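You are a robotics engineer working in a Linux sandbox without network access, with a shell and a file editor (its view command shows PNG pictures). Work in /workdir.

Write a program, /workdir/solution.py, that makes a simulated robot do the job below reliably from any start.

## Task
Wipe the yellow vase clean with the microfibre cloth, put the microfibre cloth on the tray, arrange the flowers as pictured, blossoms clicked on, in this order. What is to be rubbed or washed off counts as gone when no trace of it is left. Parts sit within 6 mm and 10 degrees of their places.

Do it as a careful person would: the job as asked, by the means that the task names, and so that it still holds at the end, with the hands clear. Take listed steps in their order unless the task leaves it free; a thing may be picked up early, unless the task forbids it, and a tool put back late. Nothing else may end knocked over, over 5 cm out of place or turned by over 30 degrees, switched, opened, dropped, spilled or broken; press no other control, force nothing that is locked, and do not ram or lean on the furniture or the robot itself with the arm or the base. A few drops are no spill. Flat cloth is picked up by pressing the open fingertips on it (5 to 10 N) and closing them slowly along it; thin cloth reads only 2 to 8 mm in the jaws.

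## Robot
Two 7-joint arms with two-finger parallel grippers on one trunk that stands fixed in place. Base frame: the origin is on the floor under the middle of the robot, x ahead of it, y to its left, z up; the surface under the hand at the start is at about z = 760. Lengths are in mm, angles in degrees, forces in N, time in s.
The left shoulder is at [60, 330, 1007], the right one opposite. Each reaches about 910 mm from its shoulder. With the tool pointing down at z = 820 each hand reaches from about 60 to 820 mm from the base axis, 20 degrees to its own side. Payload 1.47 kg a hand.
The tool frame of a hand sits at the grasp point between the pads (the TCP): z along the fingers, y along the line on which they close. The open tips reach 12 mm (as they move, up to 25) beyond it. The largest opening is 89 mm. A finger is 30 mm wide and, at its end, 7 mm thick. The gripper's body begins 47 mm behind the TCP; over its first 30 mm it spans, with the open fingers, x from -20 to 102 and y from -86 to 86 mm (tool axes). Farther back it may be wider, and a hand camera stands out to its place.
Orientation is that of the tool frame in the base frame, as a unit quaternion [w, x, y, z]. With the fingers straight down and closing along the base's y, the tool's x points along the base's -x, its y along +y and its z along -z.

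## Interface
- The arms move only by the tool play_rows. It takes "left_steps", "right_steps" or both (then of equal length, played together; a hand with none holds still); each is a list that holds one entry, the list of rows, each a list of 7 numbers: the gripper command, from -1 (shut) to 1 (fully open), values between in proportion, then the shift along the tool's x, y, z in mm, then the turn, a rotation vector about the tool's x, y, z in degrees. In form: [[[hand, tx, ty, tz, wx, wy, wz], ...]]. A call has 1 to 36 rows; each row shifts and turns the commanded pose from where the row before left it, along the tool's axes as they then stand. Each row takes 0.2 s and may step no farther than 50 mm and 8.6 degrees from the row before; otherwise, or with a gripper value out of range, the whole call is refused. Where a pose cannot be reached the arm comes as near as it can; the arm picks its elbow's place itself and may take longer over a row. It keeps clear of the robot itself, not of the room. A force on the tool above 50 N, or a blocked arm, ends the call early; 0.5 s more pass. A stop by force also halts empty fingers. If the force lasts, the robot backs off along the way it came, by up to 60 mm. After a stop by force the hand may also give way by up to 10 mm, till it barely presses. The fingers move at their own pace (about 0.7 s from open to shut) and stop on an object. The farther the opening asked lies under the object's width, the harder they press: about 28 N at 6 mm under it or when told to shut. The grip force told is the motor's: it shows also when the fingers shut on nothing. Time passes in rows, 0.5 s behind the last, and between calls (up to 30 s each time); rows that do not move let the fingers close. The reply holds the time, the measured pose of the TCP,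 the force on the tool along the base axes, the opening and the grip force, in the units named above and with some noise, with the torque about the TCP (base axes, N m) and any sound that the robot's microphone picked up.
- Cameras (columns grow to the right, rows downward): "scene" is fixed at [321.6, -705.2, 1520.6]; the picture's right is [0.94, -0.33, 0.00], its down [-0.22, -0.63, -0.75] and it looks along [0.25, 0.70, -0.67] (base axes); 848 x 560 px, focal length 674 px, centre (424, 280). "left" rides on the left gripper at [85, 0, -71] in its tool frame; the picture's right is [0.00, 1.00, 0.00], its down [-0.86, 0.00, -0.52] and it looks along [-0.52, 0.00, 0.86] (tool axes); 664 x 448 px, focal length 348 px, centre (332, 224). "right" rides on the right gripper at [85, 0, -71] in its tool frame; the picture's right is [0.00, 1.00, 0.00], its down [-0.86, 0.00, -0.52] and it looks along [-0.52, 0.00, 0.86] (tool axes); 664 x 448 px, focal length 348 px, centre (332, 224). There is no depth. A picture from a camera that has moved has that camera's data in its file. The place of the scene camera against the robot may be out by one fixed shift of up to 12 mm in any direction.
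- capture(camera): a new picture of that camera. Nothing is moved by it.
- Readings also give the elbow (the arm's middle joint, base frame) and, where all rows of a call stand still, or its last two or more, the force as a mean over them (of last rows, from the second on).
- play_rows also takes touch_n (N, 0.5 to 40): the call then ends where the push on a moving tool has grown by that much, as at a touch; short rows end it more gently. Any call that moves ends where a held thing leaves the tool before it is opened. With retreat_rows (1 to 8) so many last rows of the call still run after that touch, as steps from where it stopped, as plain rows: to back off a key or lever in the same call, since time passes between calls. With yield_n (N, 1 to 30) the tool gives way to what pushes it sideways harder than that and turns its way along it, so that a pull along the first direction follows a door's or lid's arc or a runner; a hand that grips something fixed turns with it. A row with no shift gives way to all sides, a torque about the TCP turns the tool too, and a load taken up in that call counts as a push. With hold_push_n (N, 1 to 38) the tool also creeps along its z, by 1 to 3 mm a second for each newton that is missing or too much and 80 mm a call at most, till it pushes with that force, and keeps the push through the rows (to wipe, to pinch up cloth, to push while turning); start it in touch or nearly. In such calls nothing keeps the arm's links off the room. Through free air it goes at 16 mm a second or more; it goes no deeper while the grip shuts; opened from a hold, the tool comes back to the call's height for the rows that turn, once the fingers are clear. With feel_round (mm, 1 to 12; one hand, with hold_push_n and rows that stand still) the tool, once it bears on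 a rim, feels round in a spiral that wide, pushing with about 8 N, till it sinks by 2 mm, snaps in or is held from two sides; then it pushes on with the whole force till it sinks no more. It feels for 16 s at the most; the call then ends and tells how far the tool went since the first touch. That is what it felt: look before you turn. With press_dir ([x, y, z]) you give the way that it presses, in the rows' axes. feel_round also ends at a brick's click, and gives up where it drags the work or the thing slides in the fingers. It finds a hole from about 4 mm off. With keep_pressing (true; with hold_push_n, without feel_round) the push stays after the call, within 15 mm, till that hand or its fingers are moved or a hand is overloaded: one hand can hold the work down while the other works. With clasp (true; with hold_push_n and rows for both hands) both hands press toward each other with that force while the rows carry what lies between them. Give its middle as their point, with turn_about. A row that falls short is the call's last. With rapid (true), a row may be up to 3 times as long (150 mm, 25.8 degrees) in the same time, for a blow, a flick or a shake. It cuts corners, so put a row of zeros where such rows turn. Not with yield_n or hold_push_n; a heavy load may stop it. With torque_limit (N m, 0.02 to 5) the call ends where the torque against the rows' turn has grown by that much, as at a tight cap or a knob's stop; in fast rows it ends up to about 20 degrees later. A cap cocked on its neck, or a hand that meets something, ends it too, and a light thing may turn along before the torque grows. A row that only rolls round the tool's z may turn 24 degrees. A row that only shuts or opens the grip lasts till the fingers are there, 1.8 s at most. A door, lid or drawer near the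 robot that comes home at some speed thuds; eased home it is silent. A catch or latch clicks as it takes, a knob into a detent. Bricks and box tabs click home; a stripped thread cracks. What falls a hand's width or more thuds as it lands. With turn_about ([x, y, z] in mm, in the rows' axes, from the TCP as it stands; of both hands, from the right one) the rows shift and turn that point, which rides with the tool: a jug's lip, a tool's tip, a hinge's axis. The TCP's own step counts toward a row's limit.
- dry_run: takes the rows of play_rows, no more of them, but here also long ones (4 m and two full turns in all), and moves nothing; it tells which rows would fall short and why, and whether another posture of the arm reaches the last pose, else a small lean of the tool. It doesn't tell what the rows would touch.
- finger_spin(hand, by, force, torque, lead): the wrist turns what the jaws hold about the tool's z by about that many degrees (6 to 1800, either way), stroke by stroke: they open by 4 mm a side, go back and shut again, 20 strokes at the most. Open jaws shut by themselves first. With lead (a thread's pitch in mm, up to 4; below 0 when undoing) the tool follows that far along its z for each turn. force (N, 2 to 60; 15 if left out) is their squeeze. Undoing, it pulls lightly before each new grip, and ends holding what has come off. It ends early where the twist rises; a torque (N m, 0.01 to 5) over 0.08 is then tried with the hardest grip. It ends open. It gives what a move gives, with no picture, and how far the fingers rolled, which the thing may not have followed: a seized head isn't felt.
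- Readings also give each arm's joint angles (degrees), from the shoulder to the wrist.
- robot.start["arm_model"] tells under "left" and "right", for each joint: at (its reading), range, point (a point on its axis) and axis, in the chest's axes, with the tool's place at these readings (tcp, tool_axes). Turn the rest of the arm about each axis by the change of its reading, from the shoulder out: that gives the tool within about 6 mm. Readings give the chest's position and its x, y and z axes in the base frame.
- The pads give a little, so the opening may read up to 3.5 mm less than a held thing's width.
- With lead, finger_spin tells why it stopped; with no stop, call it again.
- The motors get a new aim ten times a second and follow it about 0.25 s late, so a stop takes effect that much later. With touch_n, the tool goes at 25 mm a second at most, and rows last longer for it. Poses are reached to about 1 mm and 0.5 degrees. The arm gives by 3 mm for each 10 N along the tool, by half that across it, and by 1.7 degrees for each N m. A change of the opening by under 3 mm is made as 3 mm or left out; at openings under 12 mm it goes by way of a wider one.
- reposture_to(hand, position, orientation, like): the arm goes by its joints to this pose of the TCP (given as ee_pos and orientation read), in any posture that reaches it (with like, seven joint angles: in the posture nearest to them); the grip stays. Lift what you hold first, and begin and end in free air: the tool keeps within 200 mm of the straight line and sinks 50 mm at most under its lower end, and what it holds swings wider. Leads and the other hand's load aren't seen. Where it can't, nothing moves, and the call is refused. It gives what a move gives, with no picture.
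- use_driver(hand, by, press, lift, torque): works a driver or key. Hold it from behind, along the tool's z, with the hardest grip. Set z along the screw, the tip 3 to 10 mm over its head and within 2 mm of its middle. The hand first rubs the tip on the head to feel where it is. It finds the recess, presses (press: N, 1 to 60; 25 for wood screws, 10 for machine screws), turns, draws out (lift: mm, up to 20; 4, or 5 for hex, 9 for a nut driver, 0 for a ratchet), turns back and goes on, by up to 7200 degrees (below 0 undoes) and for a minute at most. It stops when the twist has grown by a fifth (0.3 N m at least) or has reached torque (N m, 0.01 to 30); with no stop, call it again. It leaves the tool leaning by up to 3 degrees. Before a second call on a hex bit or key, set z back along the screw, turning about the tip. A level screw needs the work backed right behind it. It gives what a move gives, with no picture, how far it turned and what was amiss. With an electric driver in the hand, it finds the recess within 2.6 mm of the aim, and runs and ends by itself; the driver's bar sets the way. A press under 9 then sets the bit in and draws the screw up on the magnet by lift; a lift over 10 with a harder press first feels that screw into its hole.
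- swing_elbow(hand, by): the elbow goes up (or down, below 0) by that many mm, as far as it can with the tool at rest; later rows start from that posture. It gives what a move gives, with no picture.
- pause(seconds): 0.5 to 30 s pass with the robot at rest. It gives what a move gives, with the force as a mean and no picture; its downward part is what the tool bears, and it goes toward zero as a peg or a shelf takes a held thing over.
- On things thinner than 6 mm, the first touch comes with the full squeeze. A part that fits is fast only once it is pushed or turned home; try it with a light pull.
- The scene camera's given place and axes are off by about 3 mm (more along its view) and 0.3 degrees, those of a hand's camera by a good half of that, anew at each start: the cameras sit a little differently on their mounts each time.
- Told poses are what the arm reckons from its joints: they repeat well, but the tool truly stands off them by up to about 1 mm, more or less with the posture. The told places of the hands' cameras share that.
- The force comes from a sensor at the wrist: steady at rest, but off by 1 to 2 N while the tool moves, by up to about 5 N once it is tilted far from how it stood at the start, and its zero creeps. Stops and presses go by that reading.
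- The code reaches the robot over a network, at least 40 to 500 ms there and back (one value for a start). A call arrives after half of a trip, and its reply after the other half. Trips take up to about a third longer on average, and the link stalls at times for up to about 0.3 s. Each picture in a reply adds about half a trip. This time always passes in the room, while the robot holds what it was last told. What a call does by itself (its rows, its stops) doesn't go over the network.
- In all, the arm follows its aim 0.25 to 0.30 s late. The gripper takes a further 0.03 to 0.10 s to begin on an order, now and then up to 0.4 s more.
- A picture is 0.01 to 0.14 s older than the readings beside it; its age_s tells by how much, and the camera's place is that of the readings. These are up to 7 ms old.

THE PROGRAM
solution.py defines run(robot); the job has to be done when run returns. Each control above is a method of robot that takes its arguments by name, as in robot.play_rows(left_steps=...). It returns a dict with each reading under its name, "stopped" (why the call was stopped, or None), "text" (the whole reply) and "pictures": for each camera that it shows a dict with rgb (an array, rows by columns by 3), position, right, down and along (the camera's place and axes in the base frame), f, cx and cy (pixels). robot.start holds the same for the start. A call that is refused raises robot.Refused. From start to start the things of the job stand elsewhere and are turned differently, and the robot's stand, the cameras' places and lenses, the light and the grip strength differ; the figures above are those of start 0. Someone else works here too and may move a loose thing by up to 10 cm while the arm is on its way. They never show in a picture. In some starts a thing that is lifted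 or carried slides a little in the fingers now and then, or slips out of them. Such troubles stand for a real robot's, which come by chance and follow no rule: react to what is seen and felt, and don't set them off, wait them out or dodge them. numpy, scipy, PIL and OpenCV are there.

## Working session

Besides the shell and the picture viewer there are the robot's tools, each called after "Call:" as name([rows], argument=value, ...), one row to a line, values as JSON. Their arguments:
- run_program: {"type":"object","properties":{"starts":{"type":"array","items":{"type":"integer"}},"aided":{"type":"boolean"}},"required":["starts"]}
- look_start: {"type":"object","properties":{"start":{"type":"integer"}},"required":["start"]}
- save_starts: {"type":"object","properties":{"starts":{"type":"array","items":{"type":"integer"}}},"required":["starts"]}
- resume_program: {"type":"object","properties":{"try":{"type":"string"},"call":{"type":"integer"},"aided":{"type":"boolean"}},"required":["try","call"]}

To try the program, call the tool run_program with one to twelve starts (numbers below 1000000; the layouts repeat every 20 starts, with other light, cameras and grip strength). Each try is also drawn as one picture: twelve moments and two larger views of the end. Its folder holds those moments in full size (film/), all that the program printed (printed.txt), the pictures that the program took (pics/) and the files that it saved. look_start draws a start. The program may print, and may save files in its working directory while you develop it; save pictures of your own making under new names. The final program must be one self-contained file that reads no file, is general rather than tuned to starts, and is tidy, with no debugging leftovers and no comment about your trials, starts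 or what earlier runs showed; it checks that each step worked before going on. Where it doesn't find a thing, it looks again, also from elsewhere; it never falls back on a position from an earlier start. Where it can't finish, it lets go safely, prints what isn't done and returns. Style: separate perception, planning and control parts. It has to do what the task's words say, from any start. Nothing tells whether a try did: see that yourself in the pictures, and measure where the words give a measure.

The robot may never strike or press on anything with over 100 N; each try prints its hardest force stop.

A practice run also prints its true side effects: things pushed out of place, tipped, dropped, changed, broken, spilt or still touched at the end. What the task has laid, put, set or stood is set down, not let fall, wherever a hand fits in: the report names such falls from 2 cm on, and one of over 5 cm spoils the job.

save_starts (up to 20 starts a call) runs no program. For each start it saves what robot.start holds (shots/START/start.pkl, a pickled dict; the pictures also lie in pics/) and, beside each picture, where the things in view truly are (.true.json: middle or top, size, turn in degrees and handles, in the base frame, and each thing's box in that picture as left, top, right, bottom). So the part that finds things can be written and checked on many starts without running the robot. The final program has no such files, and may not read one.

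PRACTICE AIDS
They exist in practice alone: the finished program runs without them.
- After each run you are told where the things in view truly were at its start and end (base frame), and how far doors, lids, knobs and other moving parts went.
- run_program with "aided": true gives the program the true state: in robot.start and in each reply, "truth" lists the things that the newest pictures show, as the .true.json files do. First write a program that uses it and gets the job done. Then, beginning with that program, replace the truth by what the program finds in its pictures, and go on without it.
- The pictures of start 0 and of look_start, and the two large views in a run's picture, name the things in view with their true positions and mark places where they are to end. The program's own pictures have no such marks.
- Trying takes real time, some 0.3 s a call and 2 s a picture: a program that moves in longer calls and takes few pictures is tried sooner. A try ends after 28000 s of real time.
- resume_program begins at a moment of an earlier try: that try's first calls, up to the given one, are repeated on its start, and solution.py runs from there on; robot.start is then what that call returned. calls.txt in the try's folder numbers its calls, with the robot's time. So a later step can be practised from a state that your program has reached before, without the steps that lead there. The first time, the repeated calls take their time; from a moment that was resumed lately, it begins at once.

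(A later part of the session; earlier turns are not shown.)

```bash
cd /workdir; cat src/e_scene.py
```

```text
# =============================================================================
# Planning: the scene
# =============================================================================
def box(place, centre, half):
    return place @ pose(centre), np.array(half, float)


def ground_obstacles(ground):
    """The stand, the tray with the bottle, the leaflet and the unseen corner behind the tray."""
    rods = [(carry(ground.stand, top * (1, 1, 0)), carry(ground.stand, top - drop * Z), radius)
            for tops, drop, radius in ((STAND_SOCKETS, 7, 11.0), (STAND_PEGS, 2, 4.0)) for top in tops]
    foot = origin(ground.bottle)
    rods += [(foot + 30 * Z, foot + 120 * Z, BOTTLE_RADIUS + 4), (foot + 160 * Z, foot + (BOTTLE_HEIGHT - 40) * Z, 55.0)]
    length, width, _ = TRAY_SIZE / 2
    slope = LEAFLET_FACE[2] - LEAFLET_FACE[1]
    face = ground.leaflet @ frame(LEAFLET_FACE.mean(0), slope, X)
    boxes = [box(ground.stand, (0, 0, 0), STAND_SIZE * (0.5, 0.5, 1) + (2, 2, 0)),
             box(ground.tray, (0, 0, 0), (length, width, TRAY_SIZE[2])),
             box(ground.tray, (2 - length, 0, 0), (5, width + 2, TRAY_RIM)),
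             box(ground.tray, (0, width - 2, 0), (length, 5, TRAY_RIM)),
             box(ground.tray, (length + 200, 0, 0), (205, 700, 450)),
             box(ground.tray, (length, width + 210, 0), (length - 20, 200, 450)),
             box(face, (5, 0, 0), (12, LEAFLET_FACE[1, 1] + 6, norm(slope) / 2 + 4)),
             box(ground.leaflet, (68, 0, 0), (32, LEAFLET_FACE[1, 1] + 6, LEAFLET_FACE[2, 2] + 4))]
    return Obstacles(rods, boxes)


def vase_obstacles(vase):
    foot = origin(vase)
    rim = foot + ring(31, VASE_HEIGHTS[-1] - 6, 8)
    return Obstacles([(foot + 40 * Z, foot + 52 * Z, 53.0), (foot + 60 * Z, foot + 105 * Z, 38.0)]
                     + [(a, b, 7.0) for a, b in zip(rim, np.roll(rim, 1, 0))])


def part_obstacles(parts, shrink=0.0):
    return Obstacles([(a, b, radius - shrink) for part in parts for a, b, radius in part.rods()], floor=0.0)


UNSEEN_TABLE = Obstacles(boxes=[(pose((700, 0, TABLE_Z)), np.array([480.0, 900.0, 270.0]))])


@dataclass
class Scene:
    """Where things are, as far as is known."""
    ground: Ground
    vase: np.ndarray
    cloth: np.ndarray = None
    loose: list = field(default_factory=list)
    holder: np.ndarray = None                     # its pose, once it sits in the vase
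    sprigs: dict = field(default_factory=dict)    # tube -> pose in the holder's frame
    blossoms: dict = field(default_factory=dict)  # tube -> pose in the sprig's frame
    misses: list = field(default_factory=list)    # tool poses of grasps that failed

    def put_holder(self, place):
        """Note that the holder sits in the vase at that place."""
        self.holder = frame(origin(place), Z, axis_of(place, 0))
        self.vase = pose(origin(place) * (1, 1, 0) + TABLE_Z * Z)

    def sprig(self, tube):
        return Part("sprig", self.holder @ self.sprigs[tube])

    def blossom(self, tube):
        return Part(blossom_colour(tube), self.sprig(tube).place @ self.blossoms[tube])

    def flowers(self):
        return [self.sprig(tube) for tube in self.sprigs] + [self.blossom(tube) for tube in self.blossoms]

    def mounted(self):
        return [] if self.holder is None else [Part("holder", self.holder), *self.flowers()]

    def steps_left(self):
        """Kinds and tubes of the parts still to be mounted, in the leaflet's order; the far left first."""
        tubes = list(range(len(HOLDER_MOUTHS)))
        if self.holder is not None:
            tubes[1:] = sorted(tubes[1:], key=lambda tube: -axis_of(self.holder @ HOLDER_MOUTHS[tube]) @ (1, 2, 0))
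        return ([("holder", None)] * (self.holder is None)
                + [("sprig", tube) for tube in tubes if tube not in self.sprigs]
                + [(blossom_colour(tube), tube) for tube in tubes if tube not in self.blossoms])

    def seats(self, kind, tube):
        """The poses in which a part is mounted, one for each way that it may be turned."""
        if kind == "holder":
            return pose(origin(self.vase) + HOLDER_SEAT * Z) @ turn(Z, HOLDER_YAW + np.arange(4) * 90.0)
        rolls = turn(Z, np.arange(0, 360, 15))
        if kind == "sprig":
            return self.holder @ HOLDER_MOUTHS[tube] @ pose(-SPRIG_SINKS * Z) @ rolls
        return self.sprig(tube).place @ pose(BUD_TOP * Z) @ rolls

    def fixed(self):
        """All obstacles but the loose parts."""
        return ground_obstacles(self.ground) + vase_obstacles(self.vase) + part_obstacles(self.mounted())

    def obstacles(self):
        found = self.fixed() + part_obstacles(self.loose)
        if self.cloth is not None:
            found += Obstacles(boxes=[(pose(self.cloth), np.array([CLOTH_RADIUS, CLOTH_RADIUS, 1.8 * CLOTH_HEIGHT]))])
        return found

    def spots_for(self, kind, step, around=None, radius=150.0):
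        """Points on the surfaces where a loose part of that kind may be."""
        points = self.ground.open_spots(step, around, radius)
        return points if kind == "sprig" else points[self.fixed().distance(points + 14 * Z) > 1]

    def covers(self, kind):
        """Convex pieces over what might be mistaken for a loose part of that kind."""
        pieces = [carry(self.ground.leaflet, LEAFLET_FACE), *part_pieces(self.mounted())]
        pieces += [carry(self.vase, piece) for piece in VASE_LOOK.pieces]
        if self.cloth is not None and kind not in BLOSSOM_LOOKS:
            pieces.append(self.cloth + rod(1.5 * CLOTH_RADIUS, 5, CLOTH_HEIGHT))
        return pieces


def blossom_colour(tube):
    return "pink" if tube else "white"


# =============================================================================
# Planning: grasps
# =============================================================================
@dataclass(frozen=True)
class Grip:
    """A way to hold a thing."""
    name: str
    use: str         # what the hand can do with the thing then: "mount" it, "pass" it on or only "rest" it
    opening: float   # with which the fingers come and go
    widths: tuple    # between which the shut fingers read if they hold it
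    heights: tuple   # of the gripped spot on the thing's axis, the best first
    depths: tuple    # of the fingertips beyond that spot, the best first
    slack: tuple     # how far it may sit off in the fingers: across, between them, along its axis, and turns
    cost: float = 0.0

    def reach(self):
        return finger_reach(np.mean(self.widths))

    def holds(self, azimuths, leans):
        """Tool poses that come down on the thing's axis, leaning with the camera on the lower side."""
        tools = pose(self.heights[0] * Z) @ turn(Z, azimuths) @ turn(Y, leans) @ turn(X, 180)
        return backed(tools, self.reach() - self.depths[0] + np.abs(leans) / 12 * (self.name == "bud"))


BY_TUBE = Grip("tube", "mount", 36, (9, 17), (50,), (9,), (2.5, 1.5, 1.5, 1, 4, 5))
BY_PETALS = Grip("petals", "mount", 50, (22, 39), (PETAL_HEIGHT,), (11,), (2.5, 1.5, 1.0, 3, 5, 8))
BY_BUD = Grip("bud", "mount", 30, (7.5, 14), (107,), (5,), (1.8, 1, 1.2, 1.2, 5, 0))
BY_STEM = Grip("stem", "pass", 22, (2, 8), (26, 18, 33, 10), (8, 6, 4.5, 3, 1.5), (2.5, 1.5, 3, 1.5, 6, 0), 1.5)
BY_LEAVES = Grip("leaves", "pass", 52, (3, 42), (70,), (12, 9, 6), (4, 4, 4, 10, 10, 0), 3.5)
BY_HEAD = Grip("head", "rest", 20, (4, 14), (114, 118), (8, 6, 4), (3, 2, 3, 3, 10, 0), 6.0)
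BY_SIDES = Grip("sides", "rest", 50, (9, 39), (22, 16), (10, 7, 4), (3, 3, 3, 8, 8, 10), 4.0)
BY_FOLD = Grip("fold", "rest", 60, (2.5, 35), (), (), ())
BLOSSOM_GRIPS = (BY_PETALS, BY_SIDES, replace(BY_SIDES, opening=43, cost=5.5))
# The grips for each kind of part: first the one from its top, then ever less handy ones from any side.
GRIPS = {"holder": (BY_TUBE,), "pink": BLOSSOM_GRIPS, "white": BLOSSOM_GRIPS,
         "sprig": (BY_BUD, BY_STEM, replace(BY_STEM, opening=14, cost=2.5), BY_LEAVES, BY_HEAD)}
LEAN_COSTS = {"tube": {-20: 0.6, -10: 0.2, 0: 0.0, 10: 0.15, 20: 0.5},
              "petals": {0: 0.1, 10: 0.0, 20: 0.2, 30: 0.7, 40: 1.5},
              "bud": {0: 0.0, 10: 0.3, 20: 0.9}}
HOVER = 60.0        # the hand waits so far behind a grasp
RISES = {"holder": 70.0, "sprig": 75.0, "pink": 32.0, "white": 32.0}  # a held part waits so far over its seat
DETOUR_COST = 4.5   # of setting a part down and taking it anew
PARKS = {"left": (170, 580, 1150), "right": (170, -580, 1150)}


@dataclass
class Held:
    """A thing in a hand, with its pose in the tool frame."""
    part: Part
    grip: Grip

    def hand(self):
        return np.vstack([hand_balls(np.mean(self.grip.widths)), self.part.balls()])

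    def hand_up(self):
        """The turn about the part's axis that brings the hand to the part's x side."""
        return turn(Z, -azimuth_of((0.3, 0, -1) @ self.part.place[:3, :3]))


@dataclass
class Plan:
    """A tool pose, the joint angles from which the hand comes to it, and what that costs."""
    side: str
    tool: np.ndarray
    joints: np.ndarray
    cost: float
    grip: Grip = None
    part: Part = None
    lean: float = 0.0


def fingers_gap(obstacles, hand, tools):
    fingers = hand[:2 * FINGER_BALLS]
    return obstacles.clearance(carry(tools, fingers[:, :3]), fingers[:, 3])


def cheapest(plans):
    return min((plan for plan in plans if plan), key=lambda plan: plan.cost, default=None)


def axial_grasps(part, grip):
    """Tool poses that take the part from its top, with their leans and costs."""
    steps = {"tube": np.arange(45, 360, 90), "petals": np.arange(0, 360, 18), "bud": np.arange(0, 360, 20)}
    azimuths, leans = grid(steps[grip.name], list(LEAN_COSTS[grip.name]))
    costs = np.array([LEAN_COSTS[grip.name][lean] for lean in leans])
    if grip is BY_PETALS:  # three petals on the pads hold better than two
        costs += 0.8 * (azimuths % 36 == 0)
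    return part.place @ grip.holds(azimuths, leans), leans, costs


def side_grasps(part, grip, clear):
    """Tool poses that take the part from above as it lies, each as good as the test clear allows, and their costs."""
    axis, sprig = axis_of(part.place), part.kind == "sprig"
    azimuths, leans, spins = grid(np.arange(0, 360, 30), np.arange(0, 76, 15) if sprig else (0, 20, 40),
                                  np.arange(0, 360, 180 if sprig else 30))
    fingers = -heading(azimuths, 90 - leans)
    ways = frame(np.zeros(3), fingers, axis if sprig else heading(azimuth_of(axis))) @ turn(Z, spins)
    costs = leans / 90 + (np.abs(fingers @ axis) / 2 if sprig else 0.5 * np.sin(np.radians(spins)) ** 2)
    kept = ((leans > 0) | (azimuths == 0)) & ((np.abs(fingers @ axis) < 0.52) | (not sprig))
    shifts = [(0, 0)] + [(7, 0), (-7, 0), (0, 2), (0, -2)] * (not sprig)
    spot, depth, shift = np.array(grid(*(range(len(v)) for v in (grip.heights, grip.depths, shifts))), int)
    offsets = np.column_stack([np.array(shifts)[shift], np.array(grip.depths)[depth] - grip.reach()])
    tools = pose(carry(part.place, along(*grip.heights))[spot]) @ ways[kept, None] @ pose(offsets)
    extra = np.where(clear(tools), 0.06 * spot ** 2 + 0.08 * depth ** 2 + 0.4 * (shift > 0), np.inf)
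    if not sprig:  # a blossom can only be stood up if no part of the hand is then under its foot
        hand = hand_balls(grip.opening)
        extra += 3 * ((carry(inverse(part.place) @ tools, hand[:, :3])[..., 2] - hand[:, 3]).min(-1) < 2.5)
    best = (np.arange(len(tools)), extra.argmin(1))
    return tools[best], costs[kept] + extra[best]


def parked(kinematics, side):
    """Joint angles at which the arm is out of the way."""
    return kinematics.solve(frame(PARKS[side], -Z, np.subtract(PARKS[side], kinematics.points[0]))[None])[0][0]


def opposite(side):
    return SIDES[1 - SIDES.index(side)]


class Planner:
    """Chooses hands, grasps and postures in the scene; joints holds each arm's present angles."""

    def __init__(self, scene, kinematics, joints):
        self.scene, self.kinematics, self.joints = scene, kinematics, joints
        self.parks = {side: self.arm_obstacles(side, parked(kinematics[side], side), hand_balls(FULL_OPENING), 15)
                      for side in SIDES}

    def arm_obstacles(self, side, joints, hand, margin=0.0):
        centres, radii = self.kinematics[side].balls(joints, hand)
        return ball_obstacles(centres.reshape(-1, 3), np.tile(radii + margin, len(centres)))

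    def rate(self, side, hand, obstacles, stages, least_gap, costs):
        """Joint angles at the first stage and full costs of the candidates that pass through the stages."""
        joints, full = np.zeros((len(costs), 7)), np.full(len(costs), np.inf)
        worth = np.flatnonzero(np.isfinite(costs))
        reach = Reach(self.kinematics[side], hand, obstacles)
        joints[worth], strain = reach.rate([stage[worth] for stage in stages], least_gap)
        worth, strain = worth[np.isfinite(strain)], strain[np.isfinite(strain)]
        if len(worth):
            room = replace(reach, obstacles=obstacles + self.parks[opposite(side)]).gap(joints[worth])
            full[worth] = (costs[worth] + strain + norm(joints[worth] - self.joints[side]) / 400
                           + np.where(room < least_gap, np.inf, np.clip(1 - room / 20, 0, 1) ** 2))
        return joints, full

    def choose(self, side, hand, obstacles, stages, least_gap, costs):
        """The plan for the cheapest candidate's last stage, or None."""
        joints, costs = self.rate(side, hand, obstacles, stages, least_gap, costs)
        if not np.isfinite(costs).any():
            return None
        best = costs.argmin()
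        return Plan(side, stages[-1][best], joints[best], costs[best])

    @staticmethod
    def tightness(hand, obstacles, tools, wanted=10.0):
        """A cost for coming near the rods among the obstacles."""
        gaps = Obstacles(obstacles.rods, floor=0.0).clearance(carry(tools, hand[:, :3]), hand[:, 3])
        return 1.5 * np.clip(1 - gaps / wanted, 0, None) ** 2

    def put(self, side, held, tube):
        """How the hand mounts what it holds."""
        kind, place = held.part.kind, held.part.place
        seats = self.scene.seats(kind, tube)
        tools, way = seats @ inverse(place), axis_of(seats[0]) * RISES[kind]
        hand, obstacles = hand_balls(held.grip.opening), self.scene.obstacles()
        joint = carry(seats[0], SPRIG_SINKS * Z * (kind == "sprig"))
        sight = np.linspace(joint, carry(shifted(tools, way / 2), origin(CAMERA_IN_TOOL)), 12)[2:]
        others = [part for part in self.scene.flowers() if norm(carry(part.place, BUD_TOP * Z) - joint) > 10]
        costs = np.clip(1 - part_obstacles(others).distance(sight).min(0) / 8, 0, 2) / 2
        costs += self.tightness(hand, part_obstacles(self.scene.flowers()), tools)
        stages = [shifted(tools, way), backed(tools, 40), shifted(tools, way / 2), tools]
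        return self.choose(side, hand, obstacles, stages, 2.0, costs)

    def lean_costs(self, side, kind, tube):
        """For each lean of a grasp from the top, what it costs to mount the part with that hand."""
        grip, costs = GRIPS[kind][0], {}
        for lean in LEAN_COSTS[grip.name]:
            plan = self.put(side, Held(Part(kind, inverse(grip.holds(45.0, lean))), grip), tube)
            costs[lean] = plan.cost if plan else np.inf
        return costs

    def pick(self, parts, tube):
        """Which of the parts to take for the tube, with which hand and how."""
        kind, best = parts[0].kind, None
        sequels = {side: self.lean_costs(side, kind, tube) for side in SIDES}
        for grip in GRIPS[kind]:
            if best is None or best.cost > grip.cost + 1:
                best = cheapest([best, *(plan for part in parts for plan in self._picks(part, grip, sequels))])
        return best

    def _picks(self, part, grip, sequels):
        others, fixed = [other for other in self.scene.loose if other is not part], self.scene.fixed()
        obstacles = fixed + part_obstacles([part]) + part_obstacles(others, shrink=3.0)
        hand, shut = hand_balls(grip.opening), hand_balls(np.mean(grip.widths))

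        def clear(tools):
            return ((fingers_gap(obstacles.near(part.middle(), 160), hand, tools) > 1.2)
                    & (fingers_gap(fixed.near(part.middle(), 160), shut, tools) > 0.2))

        if grip.use == "mount":
            tools, leans, costs = axial_grasps(part, grip)
            costs = np.where(clear(tools), costs, np.inf)
            onward = {side: np.array([sequels[side][lean] for lean in leans]) for side in SIDES}
        else:
            tools, costs = side_grasps(part, grip, clear)
            onward = {side: min(sequels[opposite(side)].values()) if grip.use == "pass" else 1.0 for side in SIDES}
        balls = part.balls()
        buried = part_obstacles(others).clearance(balls[:, :3] + along(12, 24)[:, None], balls[:, 3]).min() < -4
        costs = (costs + grip.cost + 1.5 * buried + 4 * max(SURE - part.score, 0)
                 + self.tightness(hand, fixed + part_obstacles(others), tools))
        for miss in self.scene.misses:
            costs += 2.5 * ((norm(origin(tools) - origin(miss)) < 15) & (np.abs(axis_of(tools, 1) @ axis_of(miss, 1)) > 0.9)
                            & (angle_between(axis_of(tools), axis_of(miss)) < 20))
        stages = [backed(tools, HOVER), shifted(tools, lift_of(part)), backed(tools, 20), tools]
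        for side in SIDES:
            extra = np.minimum(onward[side], np.inf if grip is BY_BUD else DETOUR_COST)
            plan = self.choose(side, hand, obstacles, stages, 1.2, costs + extra)
            yield plan and replace(plan, grip=grip, part=part)

    def rest(self, side, held):
        """Where to set down what the hand holds, so that either hand can take it from there."""
        obstacles, ground, kind = self.scene.obstacles(), self.scene.ground, held.part.kind
        points = ground.open_spots(30, margin=55.0)
        points = points[(points[:, 2] == TABLE_Z) & (ground.height(points, 40) == TABLE_Z)]
        room = Obstacles(obstacles.rods, obstacles.boxes, 0.0).distance(points + 15 * Z)
        costs = np.clip(1 - room / 75, 0, None) * 4 + np.where(room < 28, np.inf, 0)
        for kinematics in self.kinematics.values():
            tools = frame(points + 40 * Z, -Z, kinematics.points[0] - points)
            joints, reached = kinematics.solve(tools)
            costs += np.where(reached, kinematics.strain(joints), 3)
        best = np.argsort(costs)[:12]
        azimuths, elevations = grid(np.arange(0, 360, 30), (10, 22, 36))
        ways, extra = turn(Z, np.arange(0, 360, 20)), np.zeros(18)
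        if kind == "sprig":
            ways = frame(3 * Z - 55 * heading(azimuths), heading(azimuths, elevations), Z) @ held.hand_up()
            extra = elevations / 12
        elif held.grip.use == "rest":  # a blossom that cannot be stood up is laid where there is more room
            ways = np.vstack([ways, pose(3 * Z) @ tipped(np.arange(120, 241, 30)) @ held.hand_up()])
            extra = np.append(extra, np.full(5, 5.0))
        places = turned(points[best], ways)
        tools, balls = places @ inverse(held.part.place), Part(kind, pose()).balls()
        room = Obstacles(obstacles.rods, obstacles.boxes, 0.0).clearance(carry(places, balls[:, :3]), balls[:, 3])
        costs = np.add.outer(costs[best], extra).ravel() + np.where(room < 8, np.inf, 0)
        stages = [shifted(tools, HOVER * Z), backed(tools, 40), tools]
        return self.choose(side, hand_balls(held.grip.opening), obstacles, stages, 1.0, costs)

    def handover(self, side, held, tube):
        """Plans for the hand that shows the sprig and for the other one, which takes its bud; or None."""
        other, obstacles = opposite(side), self.scene.obstacles()
        lean_costs = {lean: cost + LEAN_COSTS["bud"][lean]
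                      for lean, cost in self.lean_costs(other, "sprig", tube).items()}
        lean = min(lean_costs, key=lean_costs.get)
        if np.isinf(lean_costs[lean]):
            return None
        toward = np.sign(self.kinematics[other].points[0, 1])
        x, y, z, azimuths, elevations = grid(np.arange(280, 600, 70), np.arange(-280, 281, 80), (860, 930, 1010),
                                             toward * np.array([60, 90, 120]), (30, 55))
        places = (frame(np.stack([x, y, z], 1), heading(azimuths, elevations), Z)
                  @ held.hand_up() @ pose(-PART_MIDDLES["sprig"] * Z))
        over_table = carry(inverse(self.scene.ground.table), origin(places))[:, :2].min(1) > 70
        tools = places @ inverse(held.part.place)
        joints, costs = self.rate(side, held.hand(), obstacles, [tools, backed(tools, HOVER)], 25,
                                  np.where(over_table, (z - 860) / 200, np.inf))
        hand, holds = hand_balls(BY_BUD.opening), BY_BUD.holds(np.arange(0, 360, 30), lean)
        found = []
        for i in np.argsort(costs)[:min(40, np.isfinite(costs).sum())]:
            giver, grasps = self.arm_obstacles(side, joints[i], hand_balls(held.grip.opening)), places[i] @ holds
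            plan = self.choose(other, hand, obstacles + giver,
                               [backed(grasps, HOVER), backed(grasps, 30), grasps], 12,
                               costs[i] + self.tightness(hand, obstacles, grasps, 50))
            if plan:
                found.append((Plan(side, tools[i], joints[i], costs[i]), replace(plan, lean=lean)))
            if len(found) == 8:
                break
        return min(found, key=lambda pair: pair[1].cost, default=None)

    def nudge(self, side, tube):
        """How the shut fingertips press on a mounted blossom."""
        top, hand = self.scene.blossom(tube).place @ pose(PETAL[:, 2].max() * Z), hand_balls(0)
        tools = backed(top @ turn(Z, np.arange(0, 360, 15)) @ turn(X, 180), finger_reach(0))
        return self.choose(side, hand, self.scene.obstacles(), [backed(tools, 40), backed(tools, 6)], 2.0,
                           np.zeros(len(tools)))

    def view(self, side, hand, target, azimuth, elevation, distance):
        """How the hand's camera gets to see the target from about that direction and distance."""
        turns, tilts, steps, rolls = grid((0, -15, 15, -35, 35), (0, 15), (0, 60), np.arange(0, 360, 30))
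        out = heading(azimuth + turns, np.minimum(elevation + tilts, 90))
        cameras = frame(target + (distance + steps)[:, None] * out, -out, heading(azimuth + 90)) @ turn(Z, rolls)
        tools = cameras @ inverse(CAMERA_IN_TOOL)
        costs = (np.abs(turns) + tilts) / 30 + steps / 100 + angle_between(axis_of(tools), -Z) / 60
        return self.choose(side, hand, self.scene.obstacles(), [tools], 25, costs)

    def cloth(self, side, points):
        """How to pinch the cloth at, or lay it on, the first of the points that is in reach."""
        azimuths, leans, order = grid(np.arange(0, 360, 15), (0, -8, 8, -16, 16), range(len(points)))
        tips = points[order.astype(int)] + 14 * Z
        tools = backed(pose(tips) @ turn(Z, azimuths) @ turn(Y, leans) @ turn(X, 180), finger_reach(BY_FOLD.opening))
        hand, obstacles = hand_balls(BY_FOLD.opening), self.scene.fixed() + part_obstacles(self.scene.loose)
        costs = np.abs(leans) / 10 + order / 2 + self.tightness(hand, obstacles, tools, 35)
        return self.choose(side, hand, obstacles, [shifted(tools, height * Z) for height in (130, 60, 0)], 4, costs)

    def rim(self, side, turning=0.0, others=Obstacles()):
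        """How the hand takes the vase by its rim, to hold it or to turn it by so much."""
        azimuths, leans = grid(np.arange(0, 360, 15), (0, -12, 12, -24, 24))
        top, hand = pose(origin(self.scene.vase) + (VASE_HEIGHTS[-1] - 1) * Z), hand_balls(FULL_OPENING)
        tools = [top @ turn(Z, azimuths + swing) @ turn(Y, leans) @ turn(X, 180)
                 for swing in np.linspace(0, turning, int(abs(turning) / 20) + 2)]
        obstacles = ground_obstacles(self.scene.ground) + part_obstacles(self.scene.loose) + others
        costs = np.abs(leans) / 20 + 2 * self.tightness(hand, others, tools[0], 50)
        return self.choose(side, hand, obstacles, [backed(tools[0], HOVER), *tools, *tools[-2::-1]], 15, costs)

    def wipe(self, mark):
        """The plan for the hand that holds the vase, that for the one that wipes, and its strokes."""
        foot, found, hand = origin(self.scene.vase), [], hand_balls(12)
        clear = ground_obstacles(self.scene.ground) + part_obstacles(self.scene.loose)
        for side in SIDES:
            if not self.cloth(side, self.scene.cloth[None]):
                continue
            toward = np.sign(self.kinematics[side].points[0, 1])
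            facings, tilts, ways = grid([mark.azimuth, *toward * np.arange(60, 151, 10)], (26, 38), (1, -1))
            wipe = Wipe(foot, mark, facings, tilts, ways)
            stages = [wipe.ready(), *(wipe.tool(turn, height, 15) for turn, height in wipe.corners())]
            pad = carry(wipe.tool(0, mark.height, 20), finger_reach(12) * Z) * (1, 1, 0) + (TABLE_Z + 30) * Z
            costs = (np.abs(wrap(facings - 100 * toward)) / 50 + (facings != mark.azimuth) + (tilts - 26) / 30
                     + np.clip(1 - part_obstacles(self.scene.loose).distance(pad) / 70, 0, 1)
                     + self.tightness(hand, clear, stages[1], 25))
            joints, costs = self.rate(side, hand, clear, stages, 5, costs)
            for i in np.argsort(costs)[:min(6, np.isfinite(costs).sum())]:
                postures = self.kinematics[side].follow(np.tile(joints[i], (3, 1)), np.array(stages)[(0, 4, 5), i], 10)
                hold = self.rim(opposite(side), 0.0, self.arm_obstacles(side, postures[0], hand))
                if hold:
                    found.append((costs[i] + hold.cost / 2, hold, Plan(side, stages[0][i], joints[i], costs[i]),
                                  Wipe(foot, mark, facings[i], tilts[i], ways[i])))
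        if not found:
            raise Trouble("the mark cannot be reached")
        return min(found, key=lambda entry: entry[0])[1:]


@dataclass
class Wipe:
    """Tool poses for wiping a mark on a vase that is turned so that the mark faces a given way."""
    foot: np.ndarray
    mark: Mark
    facing: float
    tilt: float  # of the fingers below the level
    way: float   # 1 or -1: the side on which the camera rides

    def tool(self, turn, height, offset):
        """The pose with the fingertips so far off the wall, at a height and so far round from the mark."""
        around, fingers = self.facing + turn, -heading(self.facing + 0.7 * turn, self.tilt)
        tips = self.foot + height * Z + vase_radius(height) * heading(around) + offset * heading(around, 15)
        return backed(frame(tips, fingers, np.cross(Z, fingers) * np.expand_dims(self.way, -1)), finger_reach(12))

    def ready(self):
        return shifted(self.tool(0, self.mark.height, 80), 30 * Z)

    def corners(self):
        low, high = self.heights()[[0, -1]]
        return [(-self.sweep(), low), (0, low), (self.sweep(), low), (self.sweep(), high), (-self.sweep(), high)]

    def sweep(self):
        return np.clip(self.mark.sweep, 12, 24)

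    def heights(self):
        rise = max(self.mark.rise + 3, 18)
        return np.linspace(max(self.mark.height - rise, 45), min(self.mark.height + rise, 104), 4)

    def strokes(self, shares, offset):
        """Up and down strokes at these shares of the mark's half width."""
        heights = [*self.heights(), *self.heights()[-2::-1]]
        return [self.tool(share * self.sweep(), height, offset) for share in shares for height in heights]


def lift_of(part):
    """The way along which a part comes free: a standing sprig is drawn out along its stem."""
    standing = part.kind == "sprig" and axis_of(part.place)[2] > 0.8
    return HOVER * (axis_of(part.place) if standing else Z)
```

```bash
cd /workdir; cat src/f_arm.py src/g_cell.py
```

```text
# =============================================================================
# Control: one arm
# =============================================================================
class Arm:
    """Moves one arm and keeps its readings."""

    def __init__(self, robot, side):
        self.robot, self.side = robot, side
        self.kinematics = Kinematics(robot.start, side)
        self.partner, self.held, self.parked = None, None, False
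        self.command, self.heard = 1.0, ""
        self._read(robot.start)
        self.aim = self.refuge = self.tool  # the commanded pose, and the last one in free air

    def _read(self, reply):
        w, x, y, z = reply[f"{self.side}_orientation"]
        self.tool = pose(reply[f"{self.side}_ee_pos"], Rotation.from_quat([x, y, z, w]).as_matrix())
        self.joints = np.array(reply[f"{self.side}_joint angles"], float)
        self.opening = float(reply[f"{self.side}_grip_width"])
        self.heard += str(reply.get("heard") or "")
        self.stopped = reply.get("stopped")
        if self.stopped:  # after a stop, the rows of both hands go on from where they stand
            self.aim, self.partner.aim = self.tool, self.partner.tool
        if self.held and self.opening < self.held.grip.widths[0]:
            kind, self.held = self.held.part.kind, None
            raise Lost(f"the {NAMES[kind]} has slipped out of the {self.side} hand")

    def hand(self):
        return self.held.hand() if self.held else hand_balls(self.opening)

    def balls(self):
        centres, radii = self.kinematics.balls(self.joints, self.hand())
        return centres[0], radii

    def load(self):
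        """The held part where it is now."""
        return Part(self.held.part.kind, self.tool @ self.held.part.place)

    def play(self, rows, **options):
        """Play the rows; tells whether they ran to their end."""
        for i in range(0, len(rows), 36):
            steps = [[float(value) for value in row] for row in rows[i:i + 36]]
            try:
                self._read(self.robot.play_rows(**{f"{self.side}_steps": [steps]}, **options))
            except self.robot.Refused as refusal:
                self.aim = self.tool
                raise Trouble(f"a move of the {self.side} hand was refused: {refusal}") from refusal
            if self.stopped:
                return False
        return True

    def move(self, *goals, step=45.0, opening=None, **options):
        """Go through the tool poses in straight lines; tells whether nothing stopped the hand."""
        if opening is not None:
            self.command = min(1.0, 2 * opening / FULL_OPENING - 1)
        rows = []
        for goal in goals:
            count = max(norm(origin(goal) - origin(self.aim)) / step, norm(turn_between(self.aim, goal)) / 8.4)
            way = blend(self.aim, goal, max(1, math.ceil(count)))
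            rows += [[self.command, *origin(inverse(a) @ b), *turn_between(a, b)] for a, b in zip(way, way[1:])]
            self.aim = goal
        return self.play(rows, **options)

    def error(self, goal):
        return norm(origin(goal) - origin(self.tool)) + 2 * norm(turn_between(self.tool, goal))

    def go(self, *goals, **options):
        """Move through free air and make sure of arriving."""
        if not self.move(*goals, **options):
            raise Trouble(f"the {self.side} hand was stopped: {self.stopped}")
        if self.error(goals[-1]) > 3.5:
            self.aim = self.tool
            self.move(goals[-1], step=15)
            if self.error(goals[-1]) > 6:
                self.aim = self.tool
                raise Trouble(f"the {self.side} hand does not arrive")

    def touch(self, goal, force, step=4.0):
        """Creep toward the goal; tells whether the hand met something on the way."""
        start = self.aim
        if self.move(goal, step=step, touch_n=force):
            return False
        way = unit(origin(goal) - origin(start))
        self.aim = pose(origin(start) + way * dot(way, origin(self.tool) - origin(start)), goal[:3, :3])
        return True

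    def grip(self, opening):
        """Set the opening; 0 shuts the fingers with full force."""
        self.move(self.aim, opening=opening)
        return self.opening

    def seize(self, part, grip):
        """Shut the fingers on the part and make sure that they hold something of its width."""
        if not grip.widths[0] <= self.grip(0) <= grip.widths[1]:
            width = self.opening
            self.grip(grip.opening)
            raise Trouble(f"the {self.side} hand shut to {width:.1f} mm on the {NAMES[part.kind]}'s {grip.name}")
        self.held = Held(Part(part.kind, inverse(self.tool) @ part.place), grip)

    def release(self):
        """Open the fingers; gives the part where it was let go."""
        part, opening, self.held = self.load(), self.held.grip.opening, None
        self.grip(opening)
        return part

    def press(self, force, direction, rows=3):
        """Push with that force in a direction of the base frame."""
        self.play([[self.command, 0, 0, 0, 0, 0, 0]] * rows, hold_push_n=force,
                  press_dir=(unit(direction) @ self.tool[:3, :3]).tolist())
        self.aim = self.tool

    def swing(self, goal, splits=3):
        """Go to the joint angles along the straight line in joint space."""
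        way = origin(self.kinematics.forward(np.linspace(self.joints, goal, 9))[0])
        bulge = norm(way - np.linspace(way[0], way[-1], 9)).max()
        sag = min(way[0, 2], way[-1, 2]) - way[:, 2].min()
        tool = self.kinematics.forward(goal)[0][0]
        if splits == 0 or (bulge < 120 and sag < 25):
            x, y, z, w = Rotation.from_matrix(tool[:3, :3]).as_quat().tolist()
            try:
                reply = self.robot.reposture_to(hand=self.side, position=origin(tool).tolist(),
                                                orientation=[w, x, y, z], like=goal.tolist())
            except self.robot.Refused:
                if splits == 0:
                    return self.go(tool)
            else:
                self.aim = self.refuge = tool
                self._read(reply)
                if self.stopped or self.error(tool) > 15:
                    self.aim = self.refuge = self.tool
                    raise Trouble(f"the {self.side} arm was stopped: {self.stopped}")
                return None
        self.swing((self.joints + goal) / 2, splits - 1)
        return self.swing(goal, splits - 1)


# =============================================================================
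# Control: both arms in the scene
# =============================================================================
# Where each hand's camera stands for a survey, and the spot of the table that it looks at.
SURVEY = {"left": [((400, 300), (350, 280)), ((640, 260), (670, 270)), ((620, 40), (620, 40)), ((380, 60), (310, 60))],
          "right": [((340, -120), (280, -120)), ((580, -130), (580, -130)), ((570, -340), (570, -340)),
                    ((340, -340), (290, -370))]}
SURVEY_HEIGHT = 1200.0
CROSS = np.array([(0, 1), (1, 0), (0, -1), (-1, 0)], float)  # ways for a hand to step aside, along its x and y
PROBES = np.vstack([(0, 0), CROSS[[1, 3, 0, 2]], 1.1 * np.array([(1, 1), (-1, -1), (1, -1), (-1, 1)]), 2 * CROSS[1::2]])


def views_of(seen):
    return [view for view, _ in seen]


class Cell:
    """Gets the arms about the table and keeps the scene up to date."""

    def __init__(self, robot):
        self.robot, self.scene, self.surveys = robot, None, 0
        self.fresh = None  # the kind of part that was next to be mounted at the last survey
        self.arms = {side: Arm(robot, side) for side in SIDES}
        self.arms["left"].partner, self.arms["right"].partner = self.arms["right"], self.arms["left"]

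    def planner(self):
        return Planner(self.scene, {side: arm.kinematics for side, arm in self.arms.items()},
                       {side: arm.joints for side, arm in self.arms.items()})

    def reach(self, arm):
        things = self.scene.obstacles() if self.scene else UNSEEN_TABLE
        return Reach(arm.kinematics, arm.hand(), things + ball_obstacles(*arm.partner.balls()))

    def travel(self, arm, joints):
        arm.parked = False
        for stop in self.reach(arm).path(arm.joints, joints, 25):
            arm.swing(stop)

    def park(self, arm):
        if not arm.parked:
            self.travel(arm, parked(arm.kinematics, arm.side))
            arm.parked = True

    def call(self, side):
        """The arm of that side, with the other one out of its way."""
        self.park(self.arms[side].partner)
        return self.arms[side]

    def look(self, arm, target=None):
        """A view from the hand, without its fingers and without the other arm where that is before the target."""
        picture = self.robot.capture(camera=arm.side)["pictures"][arm.side]
        centres, radii = arm.partner.balls()
        depths = (centres - picture["position"]) @ picture["along"]
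        limit = np.inf if target is None else (target - picture["position"]) @ picture["along"]
        balls = np.column_stack([centres, radii])[(depths > radii) & (depths < limit)]
        return View(picture, [carry(arm.tool, piece) for piece in finger_pieces(arm.opening)] + ball_pieces(balls))

    def peek(self, arm, target, offsets):
        """Views of the target, each with its tool pose: from about these offsets of the hand, and from where it waits."""
        reach, here, seen = self.reach(arm), arm.aim, []
        least = min(12.0, reach.gap(arm.joints)[0] - 1)
        x_shares, backs, y_shares = grid((1, 0.5, 0), (0, 25, 60), (1, 0.6))
        for x, y in offsets:
            steps = np.stack([x * x_shares, y * y_shares, -backs], 1)
            stages = [here @ pose(share * steps) for share in (0.35, 0.7, 1)]
            feasible = np.isfinite(reach.rate(stages, least, arm.joints)[1]) & (norm(steps[:, :2]) > 0)
            if feasible.any():
                arm.go(*[here] * bool(seen), stages[-1][feasible.argmax()])
                seen.append((self.look(arm, target), arm.tool))
        arm.go(here)
        seen.append((self.look(arm, target), arm.tool))
        return seen

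    def face(self, target, azimuth, elevation, distance):
        """Bring the camera that gets there best to see the target from about that direction; gives its arm or None."""
        plan = cheapest(self.planner().view(side, arm.hand(), target, azimuth, elevation, distance)
                        for side, arm in self.arms.items())
        if plan is None:
            return None
        arm = self.call(plan.side)
        self.travel(arm, plan.joints)
        return arm

    def overview(self):
        """Views of the whole table from above; each time from somewhere else."""
        shift, views = 55 * heading(130.0 * self.surveys) * (self.surveys > 0), []
        self.surveys += 1
        for side, stations in SURVEY.items():
            arm = self.call(side)
            for station, spot in stations:
                position = shift + (*station, SURVEY_HEIGHT)
                ahead = unit((position - arm.kinematics.points[0]) * (1, 1, 0)) + X
                sight = np.array([*spot, TABLE_Z]) + shift - position
                tools = shifted(frame(position, sight, np.cross(sight, ahead)) @ inverse(CAMERA_IN_TOOL), along(0, 40))
                joints, strain = self.reach(arm).rate([tools], 20)
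                if np.isfinite(strain).any():
                    self.travel(arm, joints[np.isfinite(strain).argmax()])
                    views.append(self.look(arm))
        return views

    def survey(self):
        """Look over the table and find all that is not mounted yet."""
        views = self.overview()
        scene = self.scene or Scene(Ground.find(views), None)
        if scene.holder is None:
            scene.vase, score = find_vase(views)
            if score < FAINT:
                raise Trouble("the vase is not seen")
        else:
            self.follow_posy(views)
        scene.cloth, scene.loose, self.scene = find_cloth(views)[0], [], scene
        kinds = [kind for kind, _ in scene.steps_left()]
        self.fresh = next(iter(kinds), None)
        for kind in dict.fromkeys(kinds):
            found = find_parts(blanked(views, scene.covers(kind)), kind, scene.spots_for(kind, 4),
                               kinds.count(kind) + (kind != "holder"))
            scene.loose += map(scene.ground.settle, found)
            views = blanked(views, part_pieces(found[:kinds.count(kind)]))

    def follow_posy(self, views):
        """Find the holder in the vase anew, at its place or nearby; tells whether it was found."""
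        scene = self.scene

        def near(holder):
            flowers = part_pieces(replace(scene, holder=holder).flowers())
            return fit(blanked(views, flowers), HOLDER_LOOK, holder, (2.5, 2.5, 1, 0, 0, 3), 25)

        place, score = near(scene.holder)
        if score < SURE:
            for part in find_parts(views, "holder", spots(4, origin(scene.vase), 130) + HOLDER_SEAT * Z, 1):
                seat = origin(part.place) * (1, 1, 0) + origin(scene.holder) * Z
                other = near(nearest(frame(seat, Z, axis_of(part.place, 0)) @ turn(Z, (0, 90, 180, 270)), scene.holder))
                place, score = other if other[1] > score + 0.05 else (place, score)
        if score > CLEAR:
            scene.put_holder(place)
        return score > CLEAR

    def relocate(self, views, part):
        """Find the loose part anew in close views, at its place or nearby."""
        scene = self.scene
        others = [other for other in scene.loose if other is not part and other.score > CLEAR
                  and norm(other.middle() - part.middle()) > 15]
        views = blanked(views, scene.covers(part.kind) + part_pieces(others))
        found = [refit_part(views, part)]
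        for radius in (24, 132):
            found += find_parts(views, part.kind, scene.spots_for(part.kind, 3, part.middle(), radius), 1)
            best = max(found, key=lambda candidate: candidate.score)
            if best.score > CLEAR:
                part.place, part.score = scene.ground.settle(best).place, best.score
                return views
        scene.loose.remove(part)
        raise (Lost if part.score > CLEAR else Trouble)(f"the {NAMES[part.kind]} is not where it was seen")

    @staticmethod
    def withdraw(arm):
        """Draw the hand back to where it last was in free air."""
        if arm.error(arm.refuge) > 5:
            arm.aim = arm.tool
            arm.move(arm.refuge, step=20, opening=None if arm.held else max(arm.opening, 14))
```

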